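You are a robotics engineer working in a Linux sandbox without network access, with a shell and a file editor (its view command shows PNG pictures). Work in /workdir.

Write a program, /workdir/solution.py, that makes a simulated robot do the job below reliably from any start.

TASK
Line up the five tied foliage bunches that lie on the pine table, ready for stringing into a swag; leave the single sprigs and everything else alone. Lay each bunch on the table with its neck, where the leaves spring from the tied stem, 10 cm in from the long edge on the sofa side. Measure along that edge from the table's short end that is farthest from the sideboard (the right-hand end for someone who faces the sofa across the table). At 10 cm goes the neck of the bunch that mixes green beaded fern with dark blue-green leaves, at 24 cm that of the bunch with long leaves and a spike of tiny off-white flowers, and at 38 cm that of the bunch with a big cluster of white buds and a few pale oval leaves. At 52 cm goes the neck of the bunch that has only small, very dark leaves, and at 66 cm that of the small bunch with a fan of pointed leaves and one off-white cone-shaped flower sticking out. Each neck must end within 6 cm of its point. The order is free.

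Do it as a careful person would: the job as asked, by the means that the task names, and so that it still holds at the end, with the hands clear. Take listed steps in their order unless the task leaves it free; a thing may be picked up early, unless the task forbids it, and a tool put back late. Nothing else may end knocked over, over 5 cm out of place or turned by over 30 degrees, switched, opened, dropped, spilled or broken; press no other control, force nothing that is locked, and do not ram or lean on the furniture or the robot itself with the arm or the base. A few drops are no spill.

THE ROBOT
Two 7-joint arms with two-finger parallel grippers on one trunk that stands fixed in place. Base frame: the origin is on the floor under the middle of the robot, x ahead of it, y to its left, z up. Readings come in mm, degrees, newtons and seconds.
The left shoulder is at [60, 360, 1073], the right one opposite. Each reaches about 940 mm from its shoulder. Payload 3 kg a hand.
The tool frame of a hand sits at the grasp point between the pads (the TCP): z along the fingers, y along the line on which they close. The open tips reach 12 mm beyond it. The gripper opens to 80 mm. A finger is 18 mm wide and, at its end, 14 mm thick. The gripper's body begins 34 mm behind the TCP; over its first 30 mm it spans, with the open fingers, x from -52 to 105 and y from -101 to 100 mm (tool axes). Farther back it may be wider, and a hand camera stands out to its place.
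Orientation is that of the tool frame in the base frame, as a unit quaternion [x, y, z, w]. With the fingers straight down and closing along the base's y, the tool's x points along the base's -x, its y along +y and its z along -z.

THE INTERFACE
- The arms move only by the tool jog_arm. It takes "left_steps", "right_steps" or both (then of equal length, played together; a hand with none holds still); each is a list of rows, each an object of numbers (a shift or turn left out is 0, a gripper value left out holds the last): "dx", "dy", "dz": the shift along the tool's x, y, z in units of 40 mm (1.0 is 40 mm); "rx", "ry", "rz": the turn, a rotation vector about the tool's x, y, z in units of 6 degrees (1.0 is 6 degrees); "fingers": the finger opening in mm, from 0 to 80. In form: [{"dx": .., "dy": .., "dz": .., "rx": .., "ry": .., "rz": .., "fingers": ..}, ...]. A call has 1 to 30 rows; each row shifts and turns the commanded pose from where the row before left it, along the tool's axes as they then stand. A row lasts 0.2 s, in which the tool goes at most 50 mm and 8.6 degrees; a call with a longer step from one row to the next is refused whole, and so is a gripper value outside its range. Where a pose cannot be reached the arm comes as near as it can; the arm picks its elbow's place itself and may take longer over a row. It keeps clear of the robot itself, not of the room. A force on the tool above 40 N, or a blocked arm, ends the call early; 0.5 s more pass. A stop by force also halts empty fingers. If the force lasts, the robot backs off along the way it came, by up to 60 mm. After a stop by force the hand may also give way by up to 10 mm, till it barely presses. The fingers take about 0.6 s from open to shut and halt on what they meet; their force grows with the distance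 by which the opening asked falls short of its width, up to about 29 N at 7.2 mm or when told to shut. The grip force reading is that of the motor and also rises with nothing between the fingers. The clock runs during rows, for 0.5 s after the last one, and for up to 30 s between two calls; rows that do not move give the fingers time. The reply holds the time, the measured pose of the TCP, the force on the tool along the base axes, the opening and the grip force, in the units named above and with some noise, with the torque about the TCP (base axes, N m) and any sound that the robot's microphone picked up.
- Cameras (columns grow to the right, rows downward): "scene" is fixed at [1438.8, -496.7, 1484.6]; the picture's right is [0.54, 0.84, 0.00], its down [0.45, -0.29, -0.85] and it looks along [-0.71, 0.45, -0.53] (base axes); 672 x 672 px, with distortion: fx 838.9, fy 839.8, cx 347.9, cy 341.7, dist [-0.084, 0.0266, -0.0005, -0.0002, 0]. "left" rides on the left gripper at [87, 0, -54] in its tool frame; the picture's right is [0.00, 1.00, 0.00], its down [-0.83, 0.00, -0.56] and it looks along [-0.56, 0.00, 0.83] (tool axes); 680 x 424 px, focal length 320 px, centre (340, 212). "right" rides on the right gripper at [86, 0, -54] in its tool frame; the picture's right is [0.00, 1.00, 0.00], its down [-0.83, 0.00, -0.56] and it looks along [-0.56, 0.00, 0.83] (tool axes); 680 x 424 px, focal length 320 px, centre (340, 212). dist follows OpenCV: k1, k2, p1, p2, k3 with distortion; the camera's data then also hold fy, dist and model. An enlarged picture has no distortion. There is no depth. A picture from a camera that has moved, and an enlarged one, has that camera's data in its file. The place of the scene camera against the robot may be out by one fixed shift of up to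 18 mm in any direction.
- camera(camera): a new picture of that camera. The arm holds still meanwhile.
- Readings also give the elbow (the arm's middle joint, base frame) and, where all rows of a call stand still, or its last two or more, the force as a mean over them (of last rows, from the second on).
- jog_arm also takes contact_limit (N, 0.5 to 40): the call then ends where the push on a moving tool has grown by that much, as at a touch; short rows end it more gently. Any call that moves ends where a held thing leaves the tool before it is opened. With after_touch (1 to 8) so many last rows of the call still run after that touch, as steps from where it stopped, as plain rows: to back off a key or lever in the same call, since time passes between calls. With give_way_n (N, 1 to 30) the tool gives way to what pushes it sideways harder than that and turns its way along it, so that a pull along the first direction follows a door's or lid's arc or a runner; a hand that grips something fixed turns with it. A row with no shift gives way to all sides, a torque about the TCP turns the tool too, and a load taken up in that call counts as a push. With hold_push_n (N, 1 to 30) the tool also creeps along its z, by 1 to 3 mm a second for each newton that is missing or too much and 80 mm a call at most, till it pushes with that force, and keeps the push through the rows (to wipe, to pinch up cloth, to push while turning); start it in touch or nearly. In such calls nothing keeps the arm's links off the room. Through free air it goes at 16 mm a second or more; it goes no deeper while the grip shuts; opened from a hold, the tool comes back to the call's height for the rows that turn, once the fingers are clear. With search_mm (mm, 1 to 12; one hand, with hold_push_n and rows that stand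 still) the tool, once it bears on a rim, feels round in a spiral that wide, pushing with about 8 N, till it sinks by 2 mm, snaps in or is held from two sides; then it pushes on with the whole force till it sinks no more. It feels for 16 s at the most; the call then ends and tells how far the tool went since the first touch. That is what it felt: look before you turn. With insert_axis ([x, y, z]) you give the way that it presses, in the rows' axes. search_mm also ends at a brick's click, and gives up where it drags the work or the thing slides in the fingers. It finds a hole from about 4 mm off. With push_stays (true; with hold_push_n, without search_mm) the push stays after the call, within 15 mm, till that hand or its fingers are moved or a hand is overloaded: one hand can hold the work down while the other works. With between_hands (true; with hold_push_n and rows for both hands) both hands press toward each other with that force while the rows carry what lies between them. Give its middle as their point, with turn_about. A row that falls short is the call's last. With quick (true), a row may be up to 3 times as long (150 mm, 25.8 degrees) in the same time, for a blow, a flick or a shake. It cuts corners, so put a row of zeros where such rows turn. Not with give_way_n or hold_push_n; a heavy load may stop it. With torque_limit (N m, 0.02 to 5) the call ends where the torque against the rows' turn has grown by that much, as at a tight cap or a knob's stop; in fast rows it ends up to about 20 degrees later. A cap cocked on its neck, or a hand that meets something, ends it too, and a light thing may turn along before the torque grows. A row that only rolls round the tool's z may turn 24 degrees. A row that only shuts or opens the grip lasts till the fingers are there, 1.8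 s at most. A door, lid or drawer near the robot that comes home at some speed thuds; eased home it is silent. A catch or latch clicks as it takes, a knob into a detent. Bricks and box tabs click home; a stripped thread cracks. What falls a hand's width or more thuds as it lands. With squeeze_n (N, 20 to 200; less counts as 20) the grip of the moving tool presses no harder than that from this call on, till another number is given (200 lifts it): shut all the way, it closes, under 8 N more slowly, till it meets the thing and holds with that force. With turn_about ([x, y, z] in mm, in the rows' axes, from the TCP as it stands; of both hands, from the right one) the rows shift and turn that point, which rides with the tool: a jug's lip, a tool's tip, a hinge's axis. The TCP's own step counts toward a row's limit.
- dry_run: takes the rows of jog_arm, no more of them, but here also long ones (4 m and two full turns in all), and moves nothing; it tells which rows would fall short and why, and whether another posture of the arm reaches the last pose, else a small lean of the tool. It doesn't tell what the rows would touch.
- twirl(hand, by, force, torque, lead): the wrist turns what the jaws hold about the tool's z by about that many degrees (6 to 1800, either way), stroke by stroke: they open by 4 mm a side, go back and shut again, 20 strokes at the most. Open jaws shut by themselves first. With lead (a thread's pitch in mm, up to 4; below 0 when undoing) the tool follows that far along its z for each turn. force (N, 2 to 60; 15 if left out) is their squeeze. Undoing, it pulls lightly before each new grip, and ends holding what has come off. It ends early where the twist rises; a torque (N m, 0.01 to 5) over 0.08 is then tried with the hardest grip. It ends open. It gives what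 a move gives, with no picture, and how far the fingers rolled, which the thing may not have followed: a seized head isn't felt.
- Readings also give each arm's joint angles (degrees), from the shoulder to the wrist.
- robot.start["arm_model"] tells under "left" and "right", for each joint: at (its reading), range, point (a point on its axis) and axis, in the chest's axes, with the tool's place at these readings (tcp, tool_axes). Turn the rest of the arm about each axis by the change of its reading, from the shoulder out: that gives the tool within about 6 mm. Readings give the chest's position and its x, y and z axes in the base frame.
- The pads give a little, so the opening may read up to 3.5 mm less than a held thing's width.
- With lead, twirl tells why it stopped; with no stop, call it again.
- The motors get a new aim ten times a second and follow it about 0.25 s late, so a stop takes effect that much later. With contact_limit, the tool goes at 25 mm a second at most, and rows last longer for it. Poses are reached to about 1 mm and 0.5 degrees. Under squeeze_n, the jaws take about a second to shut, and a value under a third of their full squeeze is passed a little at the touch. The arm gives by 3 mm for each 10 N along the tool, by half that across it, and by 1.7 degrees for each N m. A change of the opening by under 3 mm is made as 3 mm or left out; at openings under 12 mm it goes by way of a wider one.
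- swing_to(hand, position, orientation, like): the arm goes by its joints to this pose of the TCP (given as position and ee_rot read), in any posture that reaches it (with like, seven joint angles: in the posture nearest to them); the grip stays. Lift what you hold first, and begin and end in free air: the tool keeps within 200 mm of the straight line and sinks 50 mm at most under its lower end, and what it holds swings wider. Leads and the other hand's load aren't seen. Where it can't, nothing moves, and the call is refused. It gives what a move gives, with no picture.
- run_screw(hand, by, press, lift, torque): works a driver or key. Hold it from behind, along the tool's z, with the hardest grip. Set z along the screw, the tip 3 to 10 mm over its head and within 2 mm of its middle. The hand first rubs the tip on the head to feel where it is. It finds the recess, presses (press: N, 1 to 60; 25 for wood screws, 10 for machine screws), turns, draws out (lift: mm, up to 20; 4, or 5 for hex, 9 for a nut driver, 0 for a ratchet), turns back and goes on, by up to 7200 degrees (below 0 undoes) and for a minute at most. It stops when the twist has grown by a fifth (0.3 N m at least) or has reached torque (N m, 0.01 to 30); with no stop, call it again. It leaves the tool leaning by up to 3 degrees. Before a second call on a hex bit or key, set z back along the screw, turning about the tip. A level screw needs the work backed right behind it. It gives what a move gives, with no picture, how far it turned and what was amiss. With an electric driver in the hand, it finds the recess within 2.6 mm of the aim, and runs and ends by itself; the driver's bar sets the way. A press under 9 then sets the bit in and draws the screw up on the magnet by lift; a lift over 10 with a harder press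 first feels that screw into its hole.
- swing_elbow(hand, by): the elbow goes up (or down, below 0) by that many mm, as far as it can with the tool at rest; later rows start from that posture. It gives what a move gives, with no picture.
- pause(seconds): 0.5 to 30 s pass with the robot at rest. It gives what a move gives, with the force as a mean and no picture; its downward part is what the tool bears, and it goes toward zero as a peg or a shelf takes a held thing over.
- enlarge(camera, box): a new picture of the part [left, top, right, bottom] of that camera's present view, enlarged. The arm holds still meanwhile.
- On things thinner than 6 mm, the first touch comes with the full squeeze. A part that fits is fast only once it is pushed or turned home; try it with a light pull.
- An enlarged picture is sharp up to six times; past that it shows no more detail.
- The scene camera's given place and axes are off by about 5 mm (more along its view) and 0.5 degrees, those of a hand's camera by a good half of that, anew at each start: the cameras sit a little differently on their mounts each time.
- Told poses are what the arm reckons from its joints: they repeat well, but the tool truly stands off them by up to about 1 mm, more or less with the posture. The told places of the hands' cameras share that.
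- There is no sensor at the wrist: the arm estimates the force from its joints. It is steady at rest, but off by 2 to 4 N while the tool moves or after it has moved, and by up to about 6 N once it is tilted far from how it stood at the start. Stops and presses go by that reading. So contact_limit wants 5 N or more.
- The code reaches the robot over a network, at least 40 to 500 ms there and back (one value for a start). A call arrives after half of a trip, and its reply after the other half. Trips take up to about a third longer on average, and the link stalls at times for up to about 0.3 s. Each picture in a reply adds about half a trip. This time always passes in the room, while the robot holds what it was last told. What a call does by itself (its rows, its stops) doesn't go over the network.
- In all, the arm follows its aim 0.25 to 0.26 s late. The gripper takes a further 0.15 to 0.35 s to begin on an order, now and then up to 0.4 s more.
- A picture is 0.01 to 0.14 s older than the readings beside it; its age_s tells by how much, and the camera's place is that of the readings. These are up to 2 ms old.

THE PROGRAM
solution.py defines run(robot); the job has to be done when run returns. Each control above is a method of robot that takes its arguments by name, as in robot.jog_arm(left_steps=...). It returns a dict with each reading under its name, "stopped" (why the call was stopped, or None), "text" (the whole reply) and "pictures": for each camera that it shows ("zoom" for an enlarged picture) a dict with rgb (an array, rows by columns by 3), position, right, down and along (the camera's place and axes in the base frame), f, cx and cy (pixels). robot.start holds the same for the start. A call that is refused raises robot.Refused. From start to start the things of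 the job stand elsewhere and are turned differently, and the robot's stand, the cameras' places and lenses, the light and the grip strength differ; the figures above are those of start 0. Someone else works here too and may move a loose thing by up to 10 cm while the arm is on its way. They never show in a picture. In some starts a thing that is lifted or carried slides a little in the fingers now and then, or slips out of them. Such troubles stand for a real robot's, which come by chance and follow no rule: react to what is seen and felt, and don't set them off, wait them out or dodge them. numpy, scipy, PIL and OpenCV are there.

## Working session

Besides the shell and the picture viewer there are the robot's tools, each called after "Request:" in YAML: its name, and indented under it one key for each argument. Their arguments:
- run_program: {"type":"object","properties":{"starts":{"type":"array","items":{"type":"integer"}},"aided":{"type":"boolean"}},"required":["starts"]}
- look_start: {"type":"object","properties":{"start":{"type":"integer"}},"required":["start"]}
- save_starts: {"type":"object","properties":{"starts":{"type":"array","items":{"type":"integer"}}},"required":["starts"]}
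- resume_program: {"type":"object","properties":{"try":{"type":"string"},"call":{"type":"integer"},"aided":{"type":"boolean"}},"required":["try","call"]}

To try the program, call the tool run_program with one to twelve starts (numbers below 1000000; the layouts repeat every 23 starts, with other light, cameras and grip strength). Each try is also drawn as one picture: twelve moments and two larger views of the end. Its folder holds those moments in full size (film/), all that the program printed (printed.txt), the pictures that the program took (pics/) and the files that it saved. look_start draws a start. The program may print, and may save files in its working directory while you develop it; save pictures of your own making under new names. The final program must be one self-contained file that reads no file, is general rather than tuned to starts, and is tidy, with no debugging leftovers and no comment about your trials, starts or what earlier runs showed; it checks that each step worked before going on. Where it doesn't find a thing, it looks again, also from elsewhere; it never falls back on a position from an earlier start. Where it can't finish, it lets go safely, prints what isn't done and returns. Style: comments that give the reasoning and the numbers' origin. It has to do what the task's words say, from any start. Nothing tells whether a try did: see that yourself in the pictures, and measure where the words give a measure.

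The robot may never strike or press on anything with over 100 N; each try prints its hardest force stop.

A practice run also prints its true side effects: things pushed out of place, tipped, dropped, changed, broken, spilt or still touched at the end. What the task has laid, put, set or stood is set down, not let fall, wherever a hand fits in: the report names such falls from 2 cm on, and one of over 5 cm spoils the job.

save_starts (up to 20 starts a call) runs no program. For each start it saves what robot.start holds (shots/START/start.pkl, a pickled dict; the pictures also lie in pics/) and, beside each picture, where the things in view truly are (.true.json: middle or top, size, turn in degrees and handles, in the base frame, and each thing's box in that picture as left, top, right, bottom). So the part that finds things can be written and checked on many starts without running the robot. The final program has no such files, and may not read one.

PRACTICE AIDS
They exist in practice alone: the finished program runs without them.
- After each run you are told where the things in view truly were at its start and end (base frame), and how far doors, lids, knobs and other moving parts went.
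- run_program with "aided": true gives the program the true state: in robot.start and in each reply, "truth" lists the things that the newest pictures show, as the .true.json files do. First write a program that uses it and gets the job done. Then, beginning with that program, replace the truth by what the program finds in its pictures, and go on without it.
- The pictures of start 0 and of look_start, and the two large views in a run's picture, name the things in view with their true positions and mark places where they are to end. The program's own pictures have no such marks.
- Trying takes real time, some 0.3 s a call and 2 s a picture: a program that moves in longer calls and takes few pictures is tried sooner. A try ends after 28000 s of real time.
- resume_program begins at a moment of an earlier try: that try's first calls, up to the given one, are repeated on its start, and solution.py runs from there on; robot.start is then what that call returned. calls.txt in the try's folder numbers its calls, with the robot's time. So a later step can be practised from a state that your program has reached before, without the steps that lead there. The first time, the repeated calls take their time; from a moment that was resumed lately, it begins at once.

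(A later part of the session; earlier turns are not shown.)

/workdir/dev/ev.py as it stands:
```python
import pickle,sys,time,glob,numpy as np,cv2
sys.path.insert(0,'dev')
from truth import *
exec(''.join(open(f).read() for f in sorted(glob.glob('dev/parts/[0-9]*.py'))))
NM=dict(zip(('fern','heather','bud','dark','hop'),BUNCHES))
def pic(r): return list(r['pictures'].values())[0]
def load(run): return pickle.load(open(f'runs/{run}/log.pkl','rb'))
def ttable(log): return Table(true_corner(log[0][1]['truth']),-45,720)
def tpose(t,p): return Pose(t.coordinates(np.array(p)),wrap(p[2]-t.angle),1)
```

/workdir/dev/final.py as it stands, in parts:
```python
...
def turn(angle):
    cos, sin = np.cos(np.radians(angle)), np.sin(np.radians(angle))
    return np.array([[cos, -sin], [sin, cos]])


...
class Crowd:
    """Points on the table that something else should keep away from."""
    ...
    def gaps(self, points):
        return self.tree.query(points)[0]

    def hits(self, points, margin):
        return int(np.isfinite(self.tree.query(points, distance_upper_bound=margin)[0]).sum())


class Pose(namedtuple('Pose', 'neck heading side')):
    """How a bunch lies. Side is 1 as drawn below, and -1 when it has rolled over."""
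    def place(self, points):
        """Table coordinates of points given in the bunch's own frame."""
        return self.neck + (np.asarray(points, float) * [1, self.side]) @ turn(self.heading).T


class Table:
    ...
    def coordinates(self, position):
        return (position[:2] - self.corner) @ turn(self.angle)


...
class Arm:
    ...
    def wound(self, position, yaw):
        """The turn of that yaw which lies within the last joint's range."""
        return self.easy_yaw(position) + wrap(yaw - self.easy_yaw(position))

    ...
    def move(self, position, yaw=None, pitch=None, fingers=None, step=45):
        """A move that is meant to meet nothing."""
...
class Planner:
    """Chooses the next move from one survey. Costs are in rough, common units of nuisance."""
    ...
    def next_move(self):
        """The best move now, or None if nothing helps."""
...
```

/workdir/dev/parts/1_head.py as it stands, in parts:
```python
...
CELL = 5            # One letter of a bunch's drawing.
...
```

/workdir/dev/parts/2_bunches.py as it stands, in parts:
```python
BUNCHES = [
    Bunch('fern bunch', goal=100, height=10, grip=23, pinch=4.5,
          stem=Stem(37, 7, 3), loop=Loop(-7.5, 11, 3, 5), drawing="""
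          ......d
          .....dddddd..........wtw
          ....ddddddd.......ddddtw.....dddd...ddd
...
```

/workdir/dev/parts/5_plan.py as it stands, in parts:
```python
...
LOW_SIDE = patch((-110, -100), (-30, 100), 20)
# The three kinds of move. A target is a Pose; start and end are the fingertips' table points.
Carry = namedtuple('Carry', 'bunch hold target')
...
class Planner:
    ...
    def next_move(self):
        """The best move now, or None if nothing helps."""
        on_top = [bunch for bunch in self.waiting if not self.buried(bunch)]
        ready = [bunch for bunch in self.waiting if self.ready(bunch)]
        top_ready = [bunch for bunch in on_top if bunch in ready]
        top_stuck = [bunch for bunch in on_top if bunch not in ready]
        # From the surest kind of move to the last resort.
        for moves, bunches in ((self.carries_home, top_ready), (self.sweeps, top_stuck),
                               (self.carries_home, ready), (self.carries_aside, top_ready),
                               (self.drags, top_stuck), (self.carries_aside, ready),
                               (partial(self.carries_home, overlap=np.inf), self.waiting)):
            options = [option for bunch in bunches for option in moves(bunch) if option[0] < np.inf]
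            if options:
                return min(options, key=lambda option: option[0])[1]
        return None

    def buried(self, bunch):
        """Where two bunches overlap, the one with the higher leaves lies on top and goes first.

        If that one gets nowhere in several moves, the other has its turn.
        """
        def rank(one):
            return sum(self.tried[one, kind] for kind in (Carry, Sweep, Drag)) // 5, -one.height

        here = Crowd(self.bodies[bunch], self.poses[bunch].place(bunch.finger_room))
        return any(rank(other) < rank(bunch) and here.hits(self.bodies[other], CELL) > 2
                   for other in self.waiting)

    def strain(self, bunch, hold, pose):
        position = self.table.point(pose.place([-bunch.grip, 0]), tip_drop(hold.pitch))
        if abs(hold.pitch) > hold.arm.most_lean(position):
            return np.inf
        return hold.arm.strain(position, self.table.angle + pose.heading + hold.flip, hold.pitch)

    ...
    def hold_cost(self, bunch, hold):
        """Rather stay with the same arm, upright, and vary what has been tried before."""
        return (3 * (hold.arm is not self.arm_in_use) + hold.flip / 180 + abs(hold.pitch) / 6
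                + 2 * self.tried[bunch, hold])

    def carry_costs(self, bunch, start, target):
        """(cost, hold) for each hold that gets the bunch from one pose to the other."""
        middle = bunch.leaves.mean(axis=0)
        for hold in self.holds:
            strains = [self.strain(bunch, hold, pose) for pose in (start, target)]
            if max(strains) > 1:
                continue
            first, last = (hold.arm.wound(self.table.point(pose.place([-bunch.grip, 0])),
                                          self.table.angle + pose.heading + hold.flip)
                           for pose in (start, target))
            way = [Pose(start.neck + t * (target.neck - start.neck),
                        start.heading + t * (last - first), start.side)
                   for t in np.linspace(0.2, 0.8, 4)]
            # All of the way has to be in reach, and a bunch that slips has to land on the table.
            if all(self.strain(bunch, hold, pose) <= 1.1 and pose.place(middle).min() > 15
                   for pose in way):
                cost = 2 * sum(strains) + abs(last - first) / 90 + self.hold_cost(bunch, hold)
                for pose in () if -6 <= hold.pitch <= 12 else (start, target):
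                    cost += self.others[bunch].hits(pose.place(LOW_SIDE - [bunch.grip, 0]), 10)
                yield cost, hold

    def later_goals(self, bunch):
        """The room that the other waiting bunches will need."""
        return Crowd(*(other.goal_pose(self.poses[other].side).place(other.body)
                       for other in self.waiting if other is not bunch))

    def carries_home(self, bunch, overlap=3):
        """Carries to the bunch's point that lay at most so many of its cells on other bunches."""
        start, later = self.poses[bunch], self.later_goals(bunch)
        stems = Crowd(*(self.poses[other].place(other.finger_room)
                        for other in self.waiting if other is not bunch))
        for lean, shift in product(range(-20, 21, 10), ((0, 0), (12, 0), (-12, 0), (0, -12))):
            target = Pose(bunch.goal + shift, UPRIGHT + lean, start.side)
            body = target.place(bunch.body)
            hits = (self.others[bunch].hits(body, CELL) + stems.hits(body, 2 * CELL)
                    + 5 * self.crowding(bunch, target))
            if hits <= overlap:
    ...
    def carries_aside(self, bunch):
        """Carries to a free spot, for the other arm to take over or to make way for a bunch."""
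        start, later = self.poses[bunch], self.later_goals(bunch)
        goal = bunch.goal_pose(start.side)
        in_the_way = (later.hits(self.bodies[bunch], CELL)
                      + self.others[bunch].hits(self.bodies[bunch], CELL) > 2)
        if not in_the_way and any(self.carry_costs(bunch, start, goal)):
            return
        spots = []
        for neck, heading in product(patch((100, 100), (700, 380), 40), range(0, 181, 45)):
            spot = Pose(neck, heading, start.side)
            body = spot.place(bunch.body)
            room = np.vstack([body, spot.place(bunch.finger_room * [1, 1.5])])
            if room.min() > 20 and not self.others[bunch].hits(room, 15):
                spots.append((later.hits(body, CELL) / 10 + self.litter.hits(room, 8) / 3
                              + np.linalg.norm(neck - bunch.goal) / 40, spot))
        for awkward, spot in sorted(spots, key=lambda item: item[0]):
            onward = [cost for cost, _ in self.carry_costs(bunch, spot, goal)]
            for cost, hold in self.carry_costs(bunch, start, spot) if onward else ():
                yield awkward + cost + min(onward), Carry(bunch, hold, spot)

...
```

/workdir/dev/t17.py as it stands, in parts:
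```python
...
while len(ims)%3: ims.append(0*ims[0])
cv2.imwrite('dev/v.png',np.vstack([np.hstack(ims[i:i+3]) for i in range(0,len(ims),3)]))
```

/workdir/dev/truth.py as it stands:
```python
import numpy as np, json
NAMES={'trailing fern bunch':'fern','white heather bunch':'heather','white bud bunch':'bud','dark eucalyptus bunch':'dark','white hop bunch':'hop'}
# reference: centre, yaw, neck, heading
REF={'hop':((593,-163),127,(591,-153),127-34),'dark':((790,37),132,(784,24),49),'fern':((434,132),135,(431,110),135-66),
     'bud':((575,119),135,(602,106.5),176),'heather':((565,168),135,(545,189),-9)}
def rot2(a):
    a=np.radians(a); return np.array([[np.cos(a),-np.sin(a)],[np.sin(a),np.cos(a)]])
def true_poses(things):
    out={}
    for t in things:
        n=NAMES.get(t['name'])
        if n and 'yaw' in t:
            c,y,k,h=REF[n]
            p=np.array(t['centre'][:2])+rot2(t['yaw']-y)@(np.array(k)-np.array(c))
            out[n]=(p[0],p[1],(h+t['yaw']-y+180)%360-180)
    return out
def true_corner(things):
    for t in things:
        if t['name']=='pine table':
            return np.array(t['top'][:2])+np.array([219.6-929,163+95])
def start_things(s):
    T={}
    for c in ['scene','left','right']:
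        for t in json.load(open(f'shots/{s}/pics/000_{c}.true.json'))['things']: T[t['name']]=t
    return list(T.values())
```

```bash
cd /workdir && cat dev/parts/3_vision.py; cat dev/t6.py; cat dev/wrap.py; cat dev/ver.py
```

```text
# ---------------------------------------------------------------- seeing

def colour_code(rgb):
    """Brightness, greenness and blueness of each pixel, as logarithms against the pine's.

    Taking the table in the same picture as the reference cancels exposure and colour cast, and
    the two colour ratios hardly change in a shadow or on the dark joints between planks.
    """
    red, green, blue = np.log(rgb.astype(np.float32) + 8).transpose(2, 0, 1)
    code = np.dstack([green, green - red, blue - green])
    # Pine is warm (greenness about -0.25), the floor is redder and the rug is grey.
    pine = (code[..., 1] > -0.42) & (code[..., 1] < -0.08) & (code[..., 2] < -0.15)
    if pine.mean() < 0.02:
        raise Trouble('the table is not in the picture')
    return code - np.median(code[pine], axis=0)


def project(picture, points):
    """Column, row and depth of base-frame points in a picture."""
    rays = points - picture['position']
    depth = np.maximum(rays @ picture['along'], 1.0)
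    return (picture['cx'] + picture['f'] * (rays @ picture['right']) / depth,
            picture['cy'] + picture['f'] * (rays @ picture['down']) / depth, depth)


def rectify(picture, points):
    """The colour code at a grid of base-frame points, and which of them the picture shows."""
    cols, rows, _ = project(picture, points)
    height, width = picture['rgb'].shape[:2]
    shown = (cols > 1) & (cols < width - 1) & (rows > 1) & (rows < height - 1)
    # OpenCV counts from the middle of the first pixel, the camera data from its corner.
    cols, rows = (np.clip(x - 0.5, -1, width).astype(np.float32) for x in (cols, rows))
    return cv2.remap(colour_code(picture['rgb']), cols, rows, cv2.INTER_LINEAR), shown


def disc(diameter):
    return cv2.getStructuringElement(cv2.MORPH_ELLIPSE, (diameter, diameter))


def blur(image, sigma):
    return cv2.GaussianBlur(image.astype(np.float32), (0, 0), sigma)


def sight_corner(picture):
    """The ray to the table's corner and the direction of its sofa edge, or None.

    The robot stands at the corner that the task measures from. Going along the sofa edge from
    there the table lies on the left, which tells that edge from the short end.
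    """
    code = cv2.blur(colour_code(picture['rgb'])[:FINGER_ROW], (3, 3))
    pine = (np.abs(code[..., 1]) < 0.11) & (np.abs(code[..., 2]) < 0.2) & (code[..., 0] > -0.8)
    pine = cv2.morphologyEx(pine.astype(np.uint8), cv2.MORPH_OPEN, disc(7))
    pine = cv2.morphologyEx(pine, cv2.MORPH_CLOSE, disc(5))
    contours = cv2.findContours(pine, cv2.RETR_EXTERNAL, cv2.CHAIN_APPROX_NONE)[0]
    if not contours:
        return None
    outline = max(contours, key=cv2.contourArea)[:, 0]
    outline = outline[((outline > 3) & (outline < np.array(pine.shape[::-1]) - 4)).all(axis=1)]
    if len(outline) < 200:
        return None
    # The outline on a level plane, f below the camera: one unit is about one pixel.
    rays = (np.outer(outline[:, 0] + 0.5 - picture['cx'], picture['right'])
            + np.outer(outline[:, 1] + 0.5 - picture['cy'], picture['down'])
            + picture['f'] * picture['along'])
    flat = rays[:, :2] * (picture['f'] / -rays[:, 2:])

    def edges(angle):
        """How well two square edges at this angle fit the outline, and where they meet."""
        uv = flat @ turn(angle)
        on_edge = np.exp(-(uv - np.percentile(uv, 6, axis=0)) ** 2 / 4) + 1e-9
        return on_edge.sum(axis=0), np.average(uv, axis=0, weights=on_edge)

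    angle = max(np.arange(-180, 180, 0.1), key=lambda a: edges(a)[0].prod())
    support, corner = edges(angle)
    if support.min() < 40:      # Each edge should show over a hand's width at least.
        return None
    return np.append(turn(angle) @ corner / picture['f'], -1), angle


def triangulate_table(sightings):
    """The table from two sightings of its corner, or None if they don't agree."""
    (eye_a, ray_a, angle_a), (eye_b, ray_b, angle_b) = sightings
    depths = np.linalg.lstsq(np.column_stack([ray_a, -ray_b]), eye_b - eye_a, rcond=None)[0]
    ends = np.array([eye_a + depths[0] * ray_a, eye_b + depths[1] * ray_b])
    if np.linalg.norm(ends[0] - ends[1]) > 8 or abs(wrap(angle_a - angle_b)) > 2:
        return None
    corner = ends.mean(axis=0)
    return Table(corner[:2], angle_a + wrap(angle_b - angle_a) / 2, corner[2])


def fingertip_pixel(picture):
    """Where the middle between the two fingertips' front edges shows over bare pine."""
    left, top, right, bottom = 220, 265, 460, 350
    code = cv2.blur(colour_code(picture['rgb']), (3, 3))[top:bottom, left:right]
    grey = (code[..., 1] + code[..., 2] > 0.3).astype(np.uint8)     # Fingers have about 0.6.
    grey = cv2.morphologyEx(grey, cv2.MORPH_OPEN, np.ones((9, 9)))
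    tips = []
    middle = grey.shape[1] // 2
    for start, half in ((0, grey[:, :middle]), (middle, grey[:, middle:])):
        edge = np.argmax(half.sum(axis=1) > 25)     # A fingertip is about 45 px wide.
        cols = np.nonzero(half[edge + 3:edge + 15])[1]
        if edge == 0 or not 30 < len(cols) / 12 < 65:
            return None
        tips.append((left + start + cols.mean() + 0.5, top + edge))
    return np.mean(tips, axis=0)


class Evidence:
    """Layers of scores on a grid over the table, against which patterns are fitted."""

    def __init__(self, layers, low, step):
        self.layers, self.low, self.step = np.array(layers, np.float32), np.array(low), step

    def cells(self, points):
        cols, rows = np.moveaxis(np.rint((points - self.low) / self.step).astype(int), -1, 0)
        return rows.clip(0, self.layers.shape[1] - 1), cols.clip(0, self.layers.shape[2] - 1)

    def rate(self, pattern, necks, heading, side):
        """The pattern's score for each of the necks."""
        rows, cols = self.cells(necks[:, None] + Pose(0, heading, side).place(pattern.points))
        return self.layers[pattern.layers, rows, cols] @ pattern.weights

    def refine(self, pattern, pose, shift, turns, doubt=0.0):
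        """The best score and pose within a shift of the given pose and with one of the turns.

        The square of the shift, times doubt, is taken off the score.
        """
        necks = pose.neck + patch((-shift, -shift), (shift, shift), self.step)
        scores = np.array([self.rate(pattern, necks, pose.heading + t, pose.side) for t in turns])
        scores = scores - doubt * ((necks - pose.neck) ** 2).sum(axis=1)
        t, n = np.unravel_index(scores.argmax(), scores.shape)
        return scores[t, n], Pose(necks[n], wrap(pose.heading + turns[t]), pose.side)


class Survey:
    """The bunches (poses) and the other loose things (litter) that some pictures show."""

    LOW, HIGH = (-60, -60), (900, 660)      # All of the table that an arm can reach.
    FINE = 1.25                             # About one pixel; twine still shows at that.
    FRINGE = 14                             # Round a drawing: loops, bent leaves, parallax.
    FOUND = 0.22                            # Of 1: low, since others may cover half a bunch.

    def __init__(self, table, pictures, known_litter):
        """Where pictures overlap, the later one counts."""
        self.uv = grid(self.LOW, self.HIGH, self.FINE)
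        self.code = np.zeros(self.uv.shape[:2] + (3,), np.float32)
        self.seen = np.zeros(self.uv.shape[:2], bool)
        for picture in pictures:
            code, shown = rectify(picture, table.point(self.uv, LEAF_HEIGHT))
            self.code[shown] = code[shown]
            self.seen |= shown
        # Beyond the edges the grey rug would pass for white flowers.
        self.seen &= (self.uv > 15).all(axis=-1)
        self.poses = self.find_bunches()
        self.litter = self.find_litter(known_litter)

    def leaf_evidence(self):
        """A layer for each leaf colour: 1 on that colour, -1 on pine; and one for pine."""
        code = blur(self.code, 0.7)
        leafy = np.clip((code[..., 1] - 0.1) / 0.12, 0, 1)      # Pine stays under 0.1.
        misfit = np.array([(((code - colour) / COLOUR_SPREAD) ** 2).sum(axis=-1)
                           for colour in LEAF_COLOURS.values()])
        share = np.exp((misfit.min(axis=0) - misfit) / 4)
        layers = [*(leafy * share / share.sum(axis=0) - (1 - leafy)), 1 - 2 * leafy]
        return Evidence([blur(layer * self.seen, 1.5)[::2, ::2] for layer in layers],
                        self.LOW, 2 * self.FINE)

    def rough_poses(self, evidence, bunch):
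        """The most promising poses from a search in steps of 10 mm and 10 degrees."""
        points, layers, weights = (part[::5] for part in bunch.foliage)
        middle = bunch.leaves.mean(axis=0)
        leafy = blur(evidence.layers[-1] < 0, 6)[::4, ::4] > 0.25
        spots = self.uv[::8, ::8][leafy]
        found = []
        for heading, side in product(range(-180, 180, 10), (1, -1)) if len(spots) else ():
            necks = spots - Pose(0, heading, side).place(middle)
            scores = evidence.rate(Pattern(points, layers, weights), necks, heading, side)
            found += [(scores[n], Pose(necks[n], heading, side)) for n in scores.argsort()[-2:]]
        distinct = []
        for _, pose in sorted(found, key=lambda item: -item[0]):
            if not any(pose.side == other.side and abs(wrap(pose.heading - other.heading)) < 25
                       and np.linalg.norm(pose.neck - other.neck) < 40 for other in distinct):
                distinct.append(pose)
        return distinct[:8]

    def find_bunches(self):
        """Fit all five. Whichever explains the most foliage takes it away from the others."""
        evidence = self.leaf_evidence()
        options = []
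        for bunch in BUNCHES:
            for pose in self.rough_poses(evidence, bunch):
                pose = evidence.refine(bunch.foliage, pose, 12.5, range(-9, 10, 3))[1]
                options.append((bunch, evidence.refine(bunch.foliage, pose, 5, range(-2, 3))[1]))
        poses = {}
        while options:
            scores = [evidence.rate(bunch.foliage, pose.neck[None], *pose[1:])[0]
                      for bunch, pose in options]
            # A bunch seldom rolls over, so that reading has to be clearly the better one.
            best = np.argmax([score * len(bunch.leaves) * (1 if pose.side > 0 else 0.9)
                              for score, (bunch, pose) in zip(scores, options)])
            bunch, pose = options[best]
            options = [option for option in options if option[0] is not bunch]
            if scores[best] > self.FOUND:
                poses[bunch] = pose
                taken = np.zeros(evidence.layers.shape[1:], np.uint8)
                taken[evidence.cells(pose.place(bunch.leaves))] = 1
                evidence.layers[:, cv2.dilate(taken, disc(3)) > 0] = 0
        return poses

    def find_litter(self, known):
        """Points on whatever is neither pine nor a bunch: twine, sprigs, tools.

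        Where a bunch has come to lie, the points that were known from before still count.
        """
        bright, green = blur(self.code[..., 0], 0.8), blur(self.code[..., 1], 0.8)
        # Twine is a thin line, less red than pine and, unlike a joint of the planks, no darker.
        twine = ((cv2.morphologyEx(green, cv2.MORPH_TOPHAT, disc(7)) > 0.045)
                 & (bright > blur(bright, 3) - 0.02))
        joint = cv2.dilate(cv2.morphologyEx(bright, cv2.MORPH_BLACKHAT, disc(7)), disc(3)) > 0.2
        marked = (twine | (np.abs(green) > 0.2)) & ~joint & self.seen & (self.uv > 30).all(axis=-1)
        bunches = Crowd(*(pose.place(bunch.body) for bunch, pose in self.poses.items()))
        marked[marked] = bunches.gaps(self.uv[marked]) > self.FRINGE
        _, labels, stats, _ = cv2.connectedComponentsWithStats(marked.astype(np.uint8))
        long_enough = np.hypot(stats[:, 2], stats[:, 3]) * self.FINE > 12       # Not just grain.
        return np.vstack([self.uv[marked & long_enough[labels]][::3],
                          known[bunches.gaps(known) <= self.FRINGE]])


def stem_pattern(bunch):
    """Layer 0: the stem with nothing beside it or past its tip. Layer 1: the wire loop."""
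    stem, loop = bunch.stem, bunch.loop
    along = np.arange(1 - stem.length, -3.0)
    flank = np.interp(along, (-stem.length, 0), (stem.width / 2, stem.width)) / 2 + 2
    tip = patch((0.5 - stem.length, -0.5), (3.5 - stem.length, 0.5), 1)
    angles = np.radians(np.arange(-120, 121, 10))       # The part that stands off the stem.
    ring = np.column_stack([loop.radius * np.sin(angles), np.copysign(6, loop.y) * np.cos(angles)])
    parts = [(np.column_stack([along, 0 * along]), 0, 0.4),
             (np.column_stack([along, flank]), 0, -0.2),
             (np.column_stack([along, -flank]), 0, -0.2),
             (tip, 0, 0.3), (tip - [4.5, 0], 0, -0.3),
             (loop[:2] + ring, 1, 0.4), (loop[:2] + 0.4 * ring, 1, -0.4)]
    return Pattern(np.vstack([points for points, _, _ in parts]),
                   np.concatenate([[layer] * len(points) for points, layer, _ in parts]),
                   np.concatenate([[weight / len(points)] * len(points)
                                   for points, _, weight in parts]))


def fit_stem(table, picture, bunch, pose):
    """Score (about 1 at best) and pose of a bunch from its stem and loop in a close-up."""
    step, low = 0.5, pose.neck - 85
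    uv = grid(low, pose.neck + 85, step)
    # Even the twine wrap is greener than pine, by about 0.12; a shadow is not.
    green = blur(rectify(picture, table.point(uv, bunch.stem.height))[0][..., 1], 1)
    stem = (cv2.morphologyEx(green, cv2.MORPH_TOPHAT, disc(51)) - 0.045) / 0.07
    bright = blur(rectify(picture, table.point(uv, bunch.loop.height))[0][..., 0], 0.8)
    wire = cv2.morphologyEx(bright, cv2.MORPH_BLACKHAT, disc(7)) / 0.25
    evidence = Evidence([blur(stem.clip(0, 1), 1.2), blur(wire.clip(0, 1), 1.5)], low, step)
    # The survey is good to about 10 mm and 5 degrees, but may mistake the side of a slim bunch.
    # To overrule it by those 10 mm, or on the side, a fit has to be better by this margin.
    margin = 0.05
    fits = [evidence.refine(stem_pattern(bunch), pose._replace(side=side), 20, range(-9, 10, 3),
                            doubt=margin / 10 ** 2) for side in (1, -1)]
    return max(fits, key=lambda fit: fit[0] + margin * (fit[1].side == pose.side))


exec(open('dev/ev.py').read())
import motion
assert np.allclose(tool_rotation(40,20).as_matrix(),motion.tool_rotation(40,20).as_matrix())
class R: pass
tw=np.vstack([np.linspace(a,b,20) for a,b in (((323,13),(388,55)),((388,55),(398,138)),((398,138),(352,171)),((536,268),(586,293)))])
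for s in range(23):
    r=R(); r.start=pickle.load(open(f'shots/{s}/start.pkl','rb')); th=start_things(s); t=Table(true_corner(th),-45,720)
    sv=R(); sv.poses={NM[n]:tpose(t,p) for n,p in true_poses(th).items()}; sv.litter=tw
    arms=[Arm(r,'left'),Arm(r,'right')]; arm=arms[0]; tried=[]; o=[]; t0=time.time(); inv={v:k for k,v in NM.items()}
    for i in range(15):
        pl=Planner(t,sv,arms,arm,tried,set()); m=pl.next_move()
        if m is None: break
        tried.append(m); arm=m.hold.arm; x='%s:%s'%(inv[m.bunch][:2],arm.side[0])
        if type(m) is Carry:
            sv.poses[m.bunch]=m.target; x+='%s%s'%('F' if m.hold.flip else '',m.hold.pitch or '')
            if (m.target.neck!=m.bunch.goal).any() or m.target.heading!=90: x+='(%d,%d,%d)'%(*m.target.neck,m.target.heading)
        elif type(m) is Sweep:
            x+='SW'; h=sv.poses[NM['heather']]
            if inv[m.bunch]=='bud': sv.poses[NM['heather']]=h._replace(heading=h.heading+13)
        else:
            p=sv.poses[m.bunch]; d=m.end-m.start; mid=p.place(m.bunch.leaves.mean(0)); a=((m.start-mid)@turn(bearing(d)))[1]; sh=d*45**2/(45**2+a*a); sw=-np.degrees(np.linalg.norm(sh)*a/45**2)
            x+='DR[p%d at(%d,%d) dir%d L%d sw%d]'%(m.hold.pitch,*((m.start-p.neck)@turn(p.heading)),wrap(bearing(d)-p.heading),np.linalg.norm(d),sw); sv.poses[m.bunch]=Pose(mid+sh+turn(sw)@(p.neck-mid),p.heading+sw,1)
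        o.append(x)
    print(s,' '.join(o),'' if not pl.waiting else 'LEFT','%.0fs'%(time.time()-t0))


# ---- dev only
import pickle as _pk
_run=run; MAXCALL=10000
def run(robot):
    log=[('',robot.start)]; T={}; st={'tag':'','n':0}; jf=open('jog.txt','w')
    NM=dict(zip(BUNCHES,('fern','heather','bud','dark','hop')))
    class P:
        start=robot.start; Refused=robot.Refused
        def __getattr__(s,k):
            def f(**a):
                if st['n']>=MAXCALL: raise SystemExit
                r=getattr(robot,k)(**a)
                if 'truth' in r: T.update(true_poses(r['truth']))
                st['n']+=1
                if k in('camera','enlarge'): log.append((st['tag'],r))
                else:
                    sd='left' if ('left_steps' in a or a.get('hand')=='left') else 'right'
                    ax=Rotation.from_quat(r[sd+'_ee_rot']).as_matrix()
                    ex=[l for l in r['text'].split('\n') if not l.startswith(('t:','left_','right_','chest','stops so','left joints','right joints'))]
                    jf.write('%d %s %s %s y%d p%d w%.1f J%s F%s %s\n'%(st['n'],k[:3],sd[0],np.round(r[sd+'_position'],1).tolist(),wrap(bearing(ax[:2,1])-90),np.degrees(np.arctan2(ax[2,0],-ax[2,2])),r[sd+'_grip_width'],np.round(r[sd+'_joint angles']).astype(int).tolist(),np.round(r[sd+'_force']).astype(int).tolist(),' | '.join(ex)[:150]+(' STOPS'+r['text'].split('stops so far:')[1][:3] if 'stops so far' in r['text'] else ''))); jf.flush()
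                return r
            return f
    def err(t,b,p):
        if NM[b] not in T: return ''
        q=T[NM[b]]; e=(p.neck-t.coordinates(np.array(q)))@turn(q[2]-t.angle); return '(%.1f %.1f %d%s)'%(*e,wrap(p.heading+t.angle-q[2]),'' if p.side>0 else 'M')
    g=globals(); fs=g['fit_stem']; meta=[]
    def fit(t,pic,b,pose):
        s,p=fs(t,pic,b,pose); print('   fit %.2f'%s,err(t,b,pose),err(t,b,p),end=''); meta.append(('fit',len(log)-1,NM[b],dict(pic,rgb=None),vars(t).copy(),tuple(pose),T.get(NM[b]))); return s,p
    g['fit_stem']=fit
    lr=Job.look_round; gr=Job.grasp; ca=Job.calibrate; cy=Job.carry; ft=Job.find_table
    def look(s):
        st['tag']='survey'; n=len(log); lr(s); st['tag']='other'; v=s.survey
        meta.append(('survey',n,len(log),s.arm.camera_shift,vars(s.table).copy(),dict(T)))
        bad=[b for b in BUNCHES if b not in v.poses or (NM[b] in T and (v.poses[b].side<0 or np.linalg.norm(v.poses[b].neck-s.table.coordinates(np.array(T[NM[b]])))>15))]
        if bad: print('   survey',*['%s %s'%(NM[b],err(s.table,b,v.poses[b]) if b in v.poses else 'MISS') for b in bad])
    def grasp(s,b,h):
        try: return gr(s,b,h)
        finally: print(' f%d p%d h%.1f w%.1f'%(h.flip,h.pitch,s.height(),s.arm.opening))
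    def cal(s,a):
        t=s.table.top; ca(s,a); print('   cal',a.side,a.camera_shift.round(1),'%.1f %.1f'%(t,s.table.top),s.table.corner.round(),round(s.table.angle,1))
    dg=Job.drag; pend=[]
    def drag(s,b,h,a,e):
        p=s.survey.poses[b]; pend.append((b,p)); mid=p.place(b.leaves.mean(0)); d=e-a; aside=((a-mid)@turn(bearing(d)))[1]
        print('   at',((a-p.neck)@turn(p.heading)).round(),'dir %d L%d aside%d p%d'%(wrap(bearing(d)-p.heading),np.linalg.norm(d),aside,h.pitch),'from',p.neck.round(),round(p.heading),end='')
        try: return dg(s,b,h,a,e)
        finally: print(' h%.1f left%.0f'%(s.height(),np.linalg.norm(s.table.coordinates(s.arm.position)-e)),'STOP' if s.arm.stopped else '')
    look0=look
    def look(s):
        look0(s)
        while pend:
            b,p=pend.pop(); q=s.survey.poses.get(b)
            if q: m=b.leaves.mean(0); print('   -> shift',((q.place(m)-p.place(m))@turn(p.heading)).round(),'swing',round(wrap(q.heading-p.heading)))
    Job.drag=drag
    mv=Arm.move; cur={}
    def carry(s,b,h,t):
        cur.update(j=s,b=b); cur['o']=[]
        try: return cy(s,b,h,t)
        finally: print('   tilt/foot',*cur['o']); cur.clear()
    def move(a,*p,**k):
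        mv(a,*p,**k)
        if cur and cur['j'].holding:
            r=robot.camera(camera=a.side)
            for t in r.get('truth',()):
                if NAMES.get(t['name'])==NM[cur['b']]: cur['o'].append('%s/%.0f(h%.0f f%.0f)'%(t.get('tilt'),t['foot_top_z'][0]-720,cur['j'].height(),r.get(a.side+'_finger_force',-1)))
    Job.carry=carry; Arm.move=move
    Job.look_round=look; Job.grasp=grasp; Job.calibrate=cal
    try: _run(P())
    finally: _pk.dump((log,meta),open('log2.pkl','wb'))
import sys; exec(open('dev/truth.py').read())
G={'hop':660,'dark':520,'bud':380,'fern':100,'heather':240}
INV={v:k for k,v in NAMES.items()}
def ver(s,top,*ends):
    "ends: hop, dark, bud, fern, heather as (x,y,yaw)"
    c=np.array(top)+[-709.4,258]
    P=true_poses([dict(name=INV[n],centre=e[:2],yaw=e[2]) for n,e in zip(G,ends)])
    print(s,*['%s %.0f'%(n,np.linalg.norm(np.array(P[n][:2])-(c+rot2(-45)@[G[n],100]))) for n in G])
```

```bash
cd /workdir && cat dev/parts/2_bunches.py; ls; ls runs | tail -20
```

```text
BUNCHES = [
    Bunch('fern bunch', goal=100, height=10, grip=23, pinch=4.5,
          stem=Stem(37, 7, 3), loop=Loop(-7.5, 11, 3, 5), drawing="""
          ......d
          .....dddddd..........wtw
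          ....ddddddd.......ddddtw.....dddd...ddd
          ...ddddddd...dddddddddddddddddddd..ddd.d
          ...ddddddddddddddddddddddddddddddddddddd
          ..dddddddddddddddddddddddddddddddddddd.d
          .ddddddddddddddddddddddddddddddddddddd
          .ddddddddddddddddddddddddddddddddddddd
          ..dddddddddddddddddddddd.ddddddddd..dd
          ...ddddddddddddddddddfffffffdddddd
          ....ddddddddddddddddfffffffffdddddd
          =dddddddddddddddddfffffffffffffddd
          .ddddddddddddddfffffffffffffffffff
          ....ffdddddfffffffffffffffffffffff
          ....fffdffffffffffffffffffffffffff
          ......wwffffttfffffff...ffffffffff
          .........wwtttfffffffff..ffffffffff
          .................fffffff..fffffffff
          ...................fffff...ffffffff
          ....................fffff..ffffffff
          .....................fffff..fffffff
          ......................ffff..ffffff
          .......................fff...fffff
          ........................ff...fffff
          ..............................fff
          ...............................f
          """),
    Bunch('flower spike bunch', goal=240, height=9, grip=20, pinch=9,
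          stem=Stem(28, 13, 5), loop=Loop(-4.5, 12.5, 4, 3.5), drawing="""
          ...................ttttttt
          .................tttttttttt
          ...............tttttttttt
          ........ftt.ttttttttt...t.ttt
          ...ttttttttttttttt..ttttttttttttt
          =f..ttttttttttttt...tttttttttttttttt
          .fffttttttttttttttt..ttttttttttttttt
          ...fttttttttt.tttttt.tttttttttttt
          ....ffffffttttttttttttttttt
          ....ffffffffttt..ttttttttttt
          ....tfffffffffttt.wttttwwtttttwww
          ....ttfffffffffftwwwwwwwtttttwwwww
          ....ttffttttt.ff.wwwwwwwfttttwwwww
          ....ttttttttt..fffffwwwwwwwwwwwwww
          .....ttttt..tt..fffffwwwwwwwwwww
          ......tttt......wwwfwwwfffwwwwww
          .......ttt......wwwwwwwfffwwwwww
          ....................wwwwwwwwwwww
          .....................wwwwwwwwwww
          ..........................wwww
          """),
    Bunch('white bud bunch', goal=380, height=17, grip=22, pinch=4.5,
          stem=Stem(33.5, 10, 6), loop=Loop(-6, -12.5, 10, 4.5), drawing="""
          ..............w
          .............ww........w
          .............wwww.....ww
          ..........ww.w.ww......ww
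          ........wwwwwwwwwwwwwwwwww
          .......wwwwwddwwwwwwwwwwww
          ......wwwwddddwww.wddwwwww
          ....d.wwwwwwwwwwwwwwwwwwww
          ..wwwwwwwwwwwwwwwwww.w..w........f
          =wwwt.ww..wwwwwwwwwwwww........ff
          .wddtttwwwwwwwwwwwwwwwffff..f.f
          ..ddttttddddwwwwwwwwfffffffff
          ...ftttttddddwwwwwwwffffffff
          .....tttttdddwwwwwwwf
          ......ttttt.fdttwwwwff
          .......ttttttttttwwfffffffffffffff
          .........ttttttttttffffffffffffffff.f
          ........ttttttttttttfffffffffffffffff
          ........ttttttttttttttffffff.ffffffff
          ........ttttttttt.ttttt
          ........tttttttttttttttt
          ........ttt.tttttt.ttttt
          .........t...ttttt..ttttt
          ...............ttt...tttt
          .................t....ttt
          .......................tt
          ........................t
          """),
    Bunch('dark leaf bunch', goal=520, height=19, grip=27, pinch=6,
          stem=Stem(51.5, 10, 3), loop=Loop(-10, -11.5, 3, 4.5), drawing="""
          ............f
          ...........ff
          ...........f
          ..........dddd...dd
          .......ddddddddddddddd
          ..dddddddddddddddddddd.ddd
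          .dddddddddddddddddddddddd
          .ddddddddddddddddddddddddd
          .ddddddddddddddddddddddd.d
          =fdddddddddddddddddddddddddd
          .fddddddddddddddddddddddddddd.d
          ..dddddddddddddddddddddddddddd
          ..ddddddddddddddddddddddddddddd
          ..dddddddddddddddddddddddddd
          ...ddddddddddddddddddddddd
          ......ddddddddddddddddd
          ...........d..dddd
          """),
    Bunch('cone flower bunch', goal=660, height=11, grip=26, pinch=4.5,
          stem=Stem(31.5, 10, 3), loop=Loop(-12, -11.5, 3, 4.5), drawing="""
          .....................wwwww
          ...................wwwwwww
          ..................fwwwwwww
          ............f.....ffwwwww
          ...........f.....fffwwww
          ..........f.....ffffwww
          ........ff...ffff
          .......fff.ffff
          .....tttdddww
          ....ftttddddf
          ....ftttddddffff
          ..ffftttttttt
          =fffttttttttttttt
          ..fftttttttttttttt
          ...tttttttttttt
          ...tttttttttttt
          ..ttttttttttttttt
          ..tttttttttttttttt
          ..tttttttttttttt
          ..ttttttttttttttt
          ..tttttttttttttttt
          ..tttttttttttttttt
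          ...ttttttttttttttt
          ...tttttttttttttttt
          ....ttttttttttt...t
          ......tt..tttttt
          .......t....ttt
          ..............tt
          """),
]


__pycache__
dev
pics
runs
shots
solution.py
start0
033_start59
033_start65
033_start68
034_start2009
034_start2010
034_start2012
034_start2015
034_start2018
034_start2020
035_start2002
035_start2004
035_start2006
035_start2014
035_start2021
035_start2023
036_start2002
036_start2004
037_start2004
038_start2002
039_start2002
```

```bash
cd /workdir && cat dev/ev.py | head -30; cat > dev/t18.py <<'E'
# planner on paper, with what the tip of each carried bunch passes over
exec(open('dev/ev.py').read())
import sys
class R: pass
tw=np.vstack([np.linspace(a,b,int(np.hypot(a[0]-b[0],a[1]-b[1])/1.5)) for a,b in (((323,13),(388,55)),((388,55),(398,138)),((398,138),(352,171)),((536,268),(586,293)))])
def trail(t,m,start):
    b,h,target=m
    first,last=(h.arm.wound(t.point(p.place([-b.grip,0])),t.angle+p.heading+h.flip) for p in (start,target))
    g=[p.place([-b.grip,0]) for p in (start,target)]
    tip=b.leaves[b.leaves[:,0]>0.7*b.leaves[:,0].max()]
    o=[]
    for k in np.linspace(0,1,40):
        hd=start.heading+k*(last-first); o.append(Pose(g[0]+k*(g[1]-g[0])+b.grip*turn(hd)[:,0],hd,start.side).place(tip))
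    return np.vstack(o)
def one(s):
    r=R(); r.start=pickle.load(open(f'shots/{s}/start.pkl','rb')); th=start_things(s); t=Table(true_corner(th),-45,720)
    sv=R(); sv.poses={NM[n]:tpose(t,p) for n,p in true_poses(th).items()}; sv.litter=tw
    arms=[Arm(r,'left'),Arm(r,'right')]; arm=arms[0]; tried=[]; o=[]; t0=time.time(); inv={v:k for k,v in NM.items()}
    for i in range(18):
        pl=Planner(t,sv,arms,arm,tried,set()); m=pl.next_move()
        if m is None: break
        tried.append(m); arm=m.hold.arm; x='%s:%s'%(inv[m.bunch][:2],arm.side[0])
        if type(m) is Carry:
            tr=trail(t,m,sv.poses[m.bunch]); g=Crowd(tr).gaps(tw)
            back=m.hold.pitch*(1 if m.hold.flip else -1)
            sv.poses[m.bunch]=m.target; x+='%s%s'%('F' if m.hold.flip else '',m.hold.pitch or '')
            if (m.target.neck!=m.bunch.goal).any() or m.target.heading!=90: x+='(%d,%d,%d)'%(*m.target.neck,m.target.heading)
            if back>6 or inv[m.bunch]=='fern' or (back>0 and '-a' in sys.argv):
                x+='<tw%d'%g.min()+(' ob%d'%pl.others[m.bunch].hits(tr,5) if pl.others[m.bunch].hits(tr,5) else '')+'>'
        elif type(m) is Sweep:
            x+='SW'; h=sv.poses[NM['heather']]
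            if inv[m.bunch]=='bud': sv.poses[NM['heather']]=h._replace(heading=h.heading+13)
        else:
            pose=sv.poses[m.bunch]; middle=m.bunch.leaves.mean(0); step=(m.end-m.start)/5
            for point in m.start+np.outer(range(5),step):
                lever=point-pose.place(middle); swing=np.degrees(np.linalg.det([lever,step])/(45**2+lever@lever))
                pose=Pose(point+step+turn(swing)@(pose.neck-point),pose.heading+swing,pose.side)
            sv.poses[m.bunch]=pose; x+='DR'
        o.append(x)
    return '%d %s %s %.0fs'%(s,' '.join(o),'' if not pl.waiting else 'LEFT',time.time()-t0)
from multiprocessing import Pool
with Pool(4) as p:
    for l in p.imap(one,range(23)): print(l)
E
nproc; time python3 dev/t18.py -a
```

```text
import pickle,sys,time,glob,numpy as np,cv2
sys.path.insert(0,'dev')
from truth import *
exec(''.join(open(f).read() for f in sorted(glob.glob('dev/parts/[0-9]*.py'))))
NM=dict(zip(('fern','heather','bud','dark','hop'),BUNCHES))
def pic(r): return list(r['pictures'].values())[0]
def load(run): return pickle.load(open(f'runs/{run}/log.pkl','rb'))
def ttable(log): return Table(true_corner(log[0][1]['truth']),-45,720)
def tpose(t,p): return Pose(t.coordinates(np.array(p)),wrap(p[2]-t.angle),1)
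2
0 ho:r da:l-6<tw0> bu:lSW bu:lF fe:lF<tw195> he:l  1s
1 ho:r da:lF24(508,100,70)<tw0> bu:lSW bu:lF fe:lF<tw195> he:l  1s
2 ho:r fe:r(100,100,100)<tw229> da:r-6<tw0> bu:rSW bu:r he:r  1s
3 ho:r bu:rSW bu:r6 fe:r<tw195> he:r da:lF24(460,100,45)<tw0> da:r  3s
4 ho:r da:r-6<tw2> bu:rSW bu:r6 fe:r<tw195> he:r  1s
5 ho:r da:r-6<tw2> bu:rSW bu:r6 fe:r<tw195> he:r  1s
6 ho:r da:r bu:rSW bu:r6 fe:r<tw195> he:r  1s
7 ho:r bu:rSW bu:r fe:r<tw195> he:r da:l-6(460,100,45)<tw0> da:r  3s
8 ho:r bu:rSW bu:r6 fe:r<tw195> he:r da:lDR da:l  7s
9 ho:r da:r bu:rSW bu:r6 fe:r<tw195> he:r  1s
10 ho:r da:lF24(508,100,70)<tw0> bu:lSW bu:lF fe:lF<tw195> he:l  1s
11 ho:r bu:rSW bu:r fe:r<tw195> he:r da:rDR da:r  7s
12 ho:r da:r-12<tw2> bu:rSW bu:r6 fe:r<tw195> he:r  1s
13 ho:r bu:rSW bu:r fe:r<tw195> he:r da:lDR da:l  6s
14 ho:r da:r bu:rSW bu:r fe:r<tw195> he:r  1s
15 ho:r da:r bu:rSW bu:r fe:r<tw198> he:r  1s
16 ho:r da:r bu:rSW bu:r6 fe:r<tw195> he:r  1s
17 ho:r da:r fe:r(100,100,100)<tw229> bu:rSW bu:r6 he:r  1s
18 ho:r da:lF24(508,100,70)<tw0> bu:lSW bu:lF he:l fe:lF<tw200>  1s
19 ho:r bu:rSW bu:r fe:r<tw195> he:r da:lDR da:r  4s
20 ho:r da:lF24(508,100,70)<tw0> bu:lSW bu:lF fe:lF<tw200> he:l  1s
21 ho:r da:r bu:rSW bu:r6 fe:r<tw195> he:r  1s
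22 ho:r bu:rSW bu:r6 fe:r<tw195> he:r da:lDR da:l-6<tw0>  4s
real	0m13.558s
user	0m25.891s
sys	0m0.157s
```

```bash
cd /workdir && python3 - <<'E'
import re
p='dev/parts/5_plan.py'; s=open(p).read()
old=s[s.index("    def carry_costs(self, bunch, start, target):"):s.index("    def later_goals")]
new='''    def carry_costs(self, bunch, start, target):
        """(cost, hold) for each hold that gets the bunch from one pose to the other."""
        grip, middle = np.array([-bunch.grip, 0]), bunch.leaves.mean(axis=0)
        for hold in self.holds:
            strains = [self.strain(bunch, hold, pose) for pose in (start, target)]
            if max(strains) > 1:
                continue
            first, last = (hold.arm.wound(self.table.point(pose.place(grip)),
                                          self.table.angle + pose.heading + hold.flip)
                           for pose in (start, target))
            # The fingers go in a straight line, and the bunch turns about them.
            way = [Pose(site - turn(start.heading + swing) @ grip, start.heading + swing, start.side)
                   for site, swing in zip(np.linspace(start.place(grip), target.place(grip), 16),
                                          np.linspace(0, last - first, 16))]
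            # All of the way has to be in reach, and a bunch that slips has to land on the table.
            if all(self.strain(bunch, hold, pose) <= 1.1 and pose.place(middle).min() > 15
                   for pose in way[3:-1:3]):
                cost = 2 * sum(strains) + abs(last - first) / 90 + self.hold_cost(bunch, hold)
                for pose in () if -6 <= hold.pitch <= 12 else (start, target):
                    cost += self.others[bunch].hits(pose.place(LOW_SIDE + grip), 10)
                yield cost + self.trail_cost(bunch, hold, way[1:]), hold

    def trail_cost(self, bunch, hold, way):
        """What the far end of the leaves would brush, if the bunch sags in the fingers.

        Fingers that lean back from the leaves pinch the stem with a corner of their pads only.
        The bunch then pivots till its end trails on the table, and so does a long one in any hold.
        """
        length = bunch.leaves[:, 0].max()
        if (hold.pitch if hold.flip else -hold.pitch) <= 6 and length < 190:
            return 0
        end = bunch.leaves[bunch.leaves[:, 0] > 0.7 * length]
        trail = np.vstack([pose.place(end) for pose in way])
        return RISKY * self.litter.hits(trail, 12) + self.others[bunch].hits(trail, CELL) / 50

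'''
s=s.replace(old,new)
s=s.replace('''# The three kinds of move.''','''RISKY = 1000        # The cost of a carry that may disturb litter: it is made only as a last resort.
# The three kinds of move.''')
old=s[s.index("        # From the surest kind of move"):s.index("    def buried")]
new='''        # From the surest kind of move to the last resort.
        kinds = ((self.carries_home, top_ready), (self.sweeps, top_stuck),
                 (self.carries_home, ready), (self.carries_aside, top_ready),
                 (self.drags, top_stuck), (self.carries_aside, ready),
                 (partial(self.carries_home, overlap=np.inf), self.waiting))
        for limit, (moves, bunches) in product((RISKY, np.inf), kinds):
            options = [option for bunch in bunches for option in moves(bunch) if option[0] < limit]
            if options:
                return min(options, key=lambda option: option[0])[1]
        return None

'''
s=s.replace(old,new)
s=s.replace('''        if not in_the_way and any(self.carry_costs(bunch, start, goal)):
''','''        if not in_the_way and any(cost < RISKY for cost, _ in self.carry_costs(bunch, start, goal)):
''')
open(p,'w').write(s)
E
python3 - <<'E'
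exec(open('/workdir/dev/parts/1_head.py').read()+open('/workdir/dev/parts/2_bunches.py').read())
for b in BUNCHES: print(b.name,b.leaves[:,0].max(),b.leaves.mean(0),len(b.leaves))
E
time python3 dev/t18.py -a
```

```text
fern bunch 195.0 [100.90747331   3.62989324] 562
flower spike bunch 175.0 [ 94.2195122  -21.70731707] 410
white bud bunch 180.0 [ 84.07276995 -18.32159624] 426
dark leaf bunch 150.0 [70.27868852 -2.40983607] 305
cone flower bunch 125.0 [ 54.78476821 -12.63245033] 302
0 ho:r da:l-6<tw0> bu:lSW bu:lF fe:lF<tw195> he:l  1s
1 ho:r bu:rSW bu:r6(380,100,80) fe:r<tw195> he:r da:lF(340,300,135) da:r  3s
2 ho:r fe:r(100,100,100)<tw229> da:r-6<tw0> bu:rSW bu:r he:r  1s
3 ho:r bu:rSW bu:r6 fe:r<tw195> he:r da:lF24(460,100,45)<tw0> da:r  6s
4 ho:r da:r-6<tw2> bu:rSW bu:r6 fe:r<tw195> he:r  1s
5 ho:r da:r-6<tw2> bu:rSW bu:r6 fe:r<tw195> he:r  1s
6 ho:r da:r bu:rSW bu:r6 fe:r<tw195> he:r  1s
7 ho:r bu:rSW bu:r fe:r<tw195> he:r da:l-6(460,100,45)<tw0> da:r  3s
8 ho:r bu:rSW bu:r6 fe:r<tw195> he:r da:lDR da:l  8s
9 ho:r da:r bu:rSW bu:r6 fe:r<tw195> he:r  1s
10 ho:r bu:rSW bu:r6(380,100,100) fe:r<tw195> he:r da:l-6(460,100,45)<tw0> da:r  3s
11 ho:r bu:rSW bu:r fe:r<tw195> he:r da:rDR da:r  7s
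12 ho:r da:r-12(520,100,100)<tw14> bu:rSW bu:r6 fe:r<tw195> he:r  1s
13 ho:r bu:rSW bu:r fe:r<tw195> he:r da:lDR da:l  6s
14 ho:r da:r bu:rSW bu:r fe:r<tw195> he:r  1s
15 ho:r da:r bu:rSW bu:r fe:r<tw198> he:r  1s
16 ho:r da:r bu:rSW bu:r6 fe:r<tw195> he:r  1s
17 ho:r da:r fe:r(100,100,100)<tw229> bu:rSW bu:r6 he:r  1s
18 ho:r bu:rSW bu:r6 he:r fe:r<tw200> da:l-6(460,100,45)<tw0> da:r  3s
19 ho:r bu:rSW bu:r fe:r<tw195> he:r da:lDR da:r  5s
20 ho:r bu:rSW bu:r6 he:r fe:r<tw200> da:rF18(260,340,90)<tw175> da:r-6<tw14 ob2>  3s
21 ho:r da:r bu:rSW bu:r6 fe:r<tw195> he:r  1s
22 ho:r bu:rSW bu:r6 fe:r<tw195> he:r da:lDR da:l-6<tw0>  4s
real	0m18.675s
user	0m35.853s
sys	0m0.103s
```

```bash
cd /workdir && cat > dev/t19.py <<'E'
exec(open('dev/ev.py').read())
class R: pass
tw=[((323,13),(388,55)),((388,55),(398,138)),((398,138),(352,171)),((536,268),(586,293))]
ims=[]
for s in map(int,sys.argv[1:]):
    r=R(); r.start=pickle.load(open(f'shots/{s}/start.pkl','rb')); th=start_things(s); t=Table(true_corner(th),-45,720)
    sv=R(); sv.poses={NM[n]:tpose(t,p) for n,p in true_poses(th).items()}; sv.litter=np.zeros((0,2))
    arms=[Arm(r,'left'),Arm(r,'right')]
    pl=Planner(t,sv,arms,arms[0],[],set()); b=NM['dark']; p=sv.poses[b]
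    print(s,p.neck.round(),round(p.heading),[(h.arm.side[0],h.flip,h.pitch,round(pl.strain(b,h,p),2)) for h in pl.holds if pl.strain(b,h,p)<1.15])
    im=np.full((330,420,3),255,np.uint8); P=lambda q:(int(q[0]/2),int(320-q[1]/2))
    for k,(bb,pp) in enumerate(sv.poses.items()):
        for q in pp.place(bb.body): cv2.circle(im,P(q),1,(0,0,0) if bb is b else (80,160+20*k,40*k),-1)
        cv2.circle(im,P(bb.goal),4,(0,0,255),1)
    for a,c in tw: cv2.line(im,P(a),P(c),(255,0,0),2)
    for a in arms: cv2.circle(im,P(t.coordinates(a.shoulder)),5,(255,0,255),-1)
    cv2.putText(im,str(s),(5,20),0,.7,(0,0,0),2); cv2.rectangle(im,(0,0),(419,329),(0,0,0)); ims.append(im)
while len(ims)%3: ims.append(ims[0]*0)
cv2.imwrite('dev/v.png',np.vstack([np.hstack(ims[i:i+3]) for i in range(0,len(ims),3)]))
print([t.coordinates(a.shoulder) for a in arms])
E
python3 dev/t19.py 1 3 10 12 18 20
```

```text
1 [430. 312.] 22 [('l', 0, -12, 0), ('l', 0, -6, np.float64(0.12)), ('l', 0, 0, np.float64(0.53)), ('l', 0, 6, np.float64(0.98)), ('l', 180, 0, np.float64(0.76)), ('l', 180, 6, np.float64(0.76)), ('l', 180, 12, np.float64(0.76)), ('l', 180, 18, np.float64(0.76)), ('l', 180, 24, np.float64(0.76)), ('r', 180, 18, np.float64(0.98)), ('r', 180, 24, np.float64(0.82)), ('r', 180, 30, np.float64(0.69))]
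3 [434. 373.] 38 [('l', 180, 18, np.float64(1.05)), ('l', 180, 24, np.float64(0.78)), ('l', 180, 30, np.float64(0.57))]
10 [438. 325.] 49 [('l', 0, -12, np.float64(0.17)), ('l', 0, -6, np.float64(0.5)), ('l', 0, 0, np.float64(0.87)), ('l', 180, 0, np.float64(0.87)), ('l', 180, 6, np.float64(0.5)), ('l', 180, 12, np.float64(0.17)), ('l', 180, 18, np.float64(0.16)), ('l', 180, 24, np.float64(0.16)), ('l', 180, 30, np.float64(0.16)), ('r', 0, -12, np.float64(1.06)), ('r', 180, 12, np.float64(1.06)), ('r', 180, 18, np.float64(0.76)), ('r', 180, 24, np.float64(0.51)), ('r', 180, 30, np.float64(0.31))]
12 [485. 276.] 97 [('r', 0, -12, np.float64(0.83))]
18 [439. 356.] 36 [('l', 0, -12, np.float64(0.32)), ('l', 0, -6, np.float64(0.68)), ('l', 0, 0, np.float64(1.09)), ('l', 180, 0, np.float64(1.09)), ('l', 180, 6, np.float64(0.68)), ('l', 180, 12, np.float64(0.5)), ('l', 180, 18, np.float64(0.5)), ('l', 180, 24, np.float64(0.5)), ('l', 180, 30, np.float64(0.5))]
20 [448. 338.] 82 [('l', 0, -12, np.float64(1.02)), ('l', 180, 12, np.float64(1.02)), ('l', 180, 18, np.float64(0.87)), ('l', 180, 24, np.float64(0.74)), ('l', 180, 30, np.float64(0.64)), ('r', 180, 18, np.float64(0.97)), ('r', 180, 24, np.float64(0.97)), ('r', 180, 30, np.float64(0.97))]
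[array([-301.65175285,   26.44579362]), array([ 207.4651296 , -482.67108884])]
```

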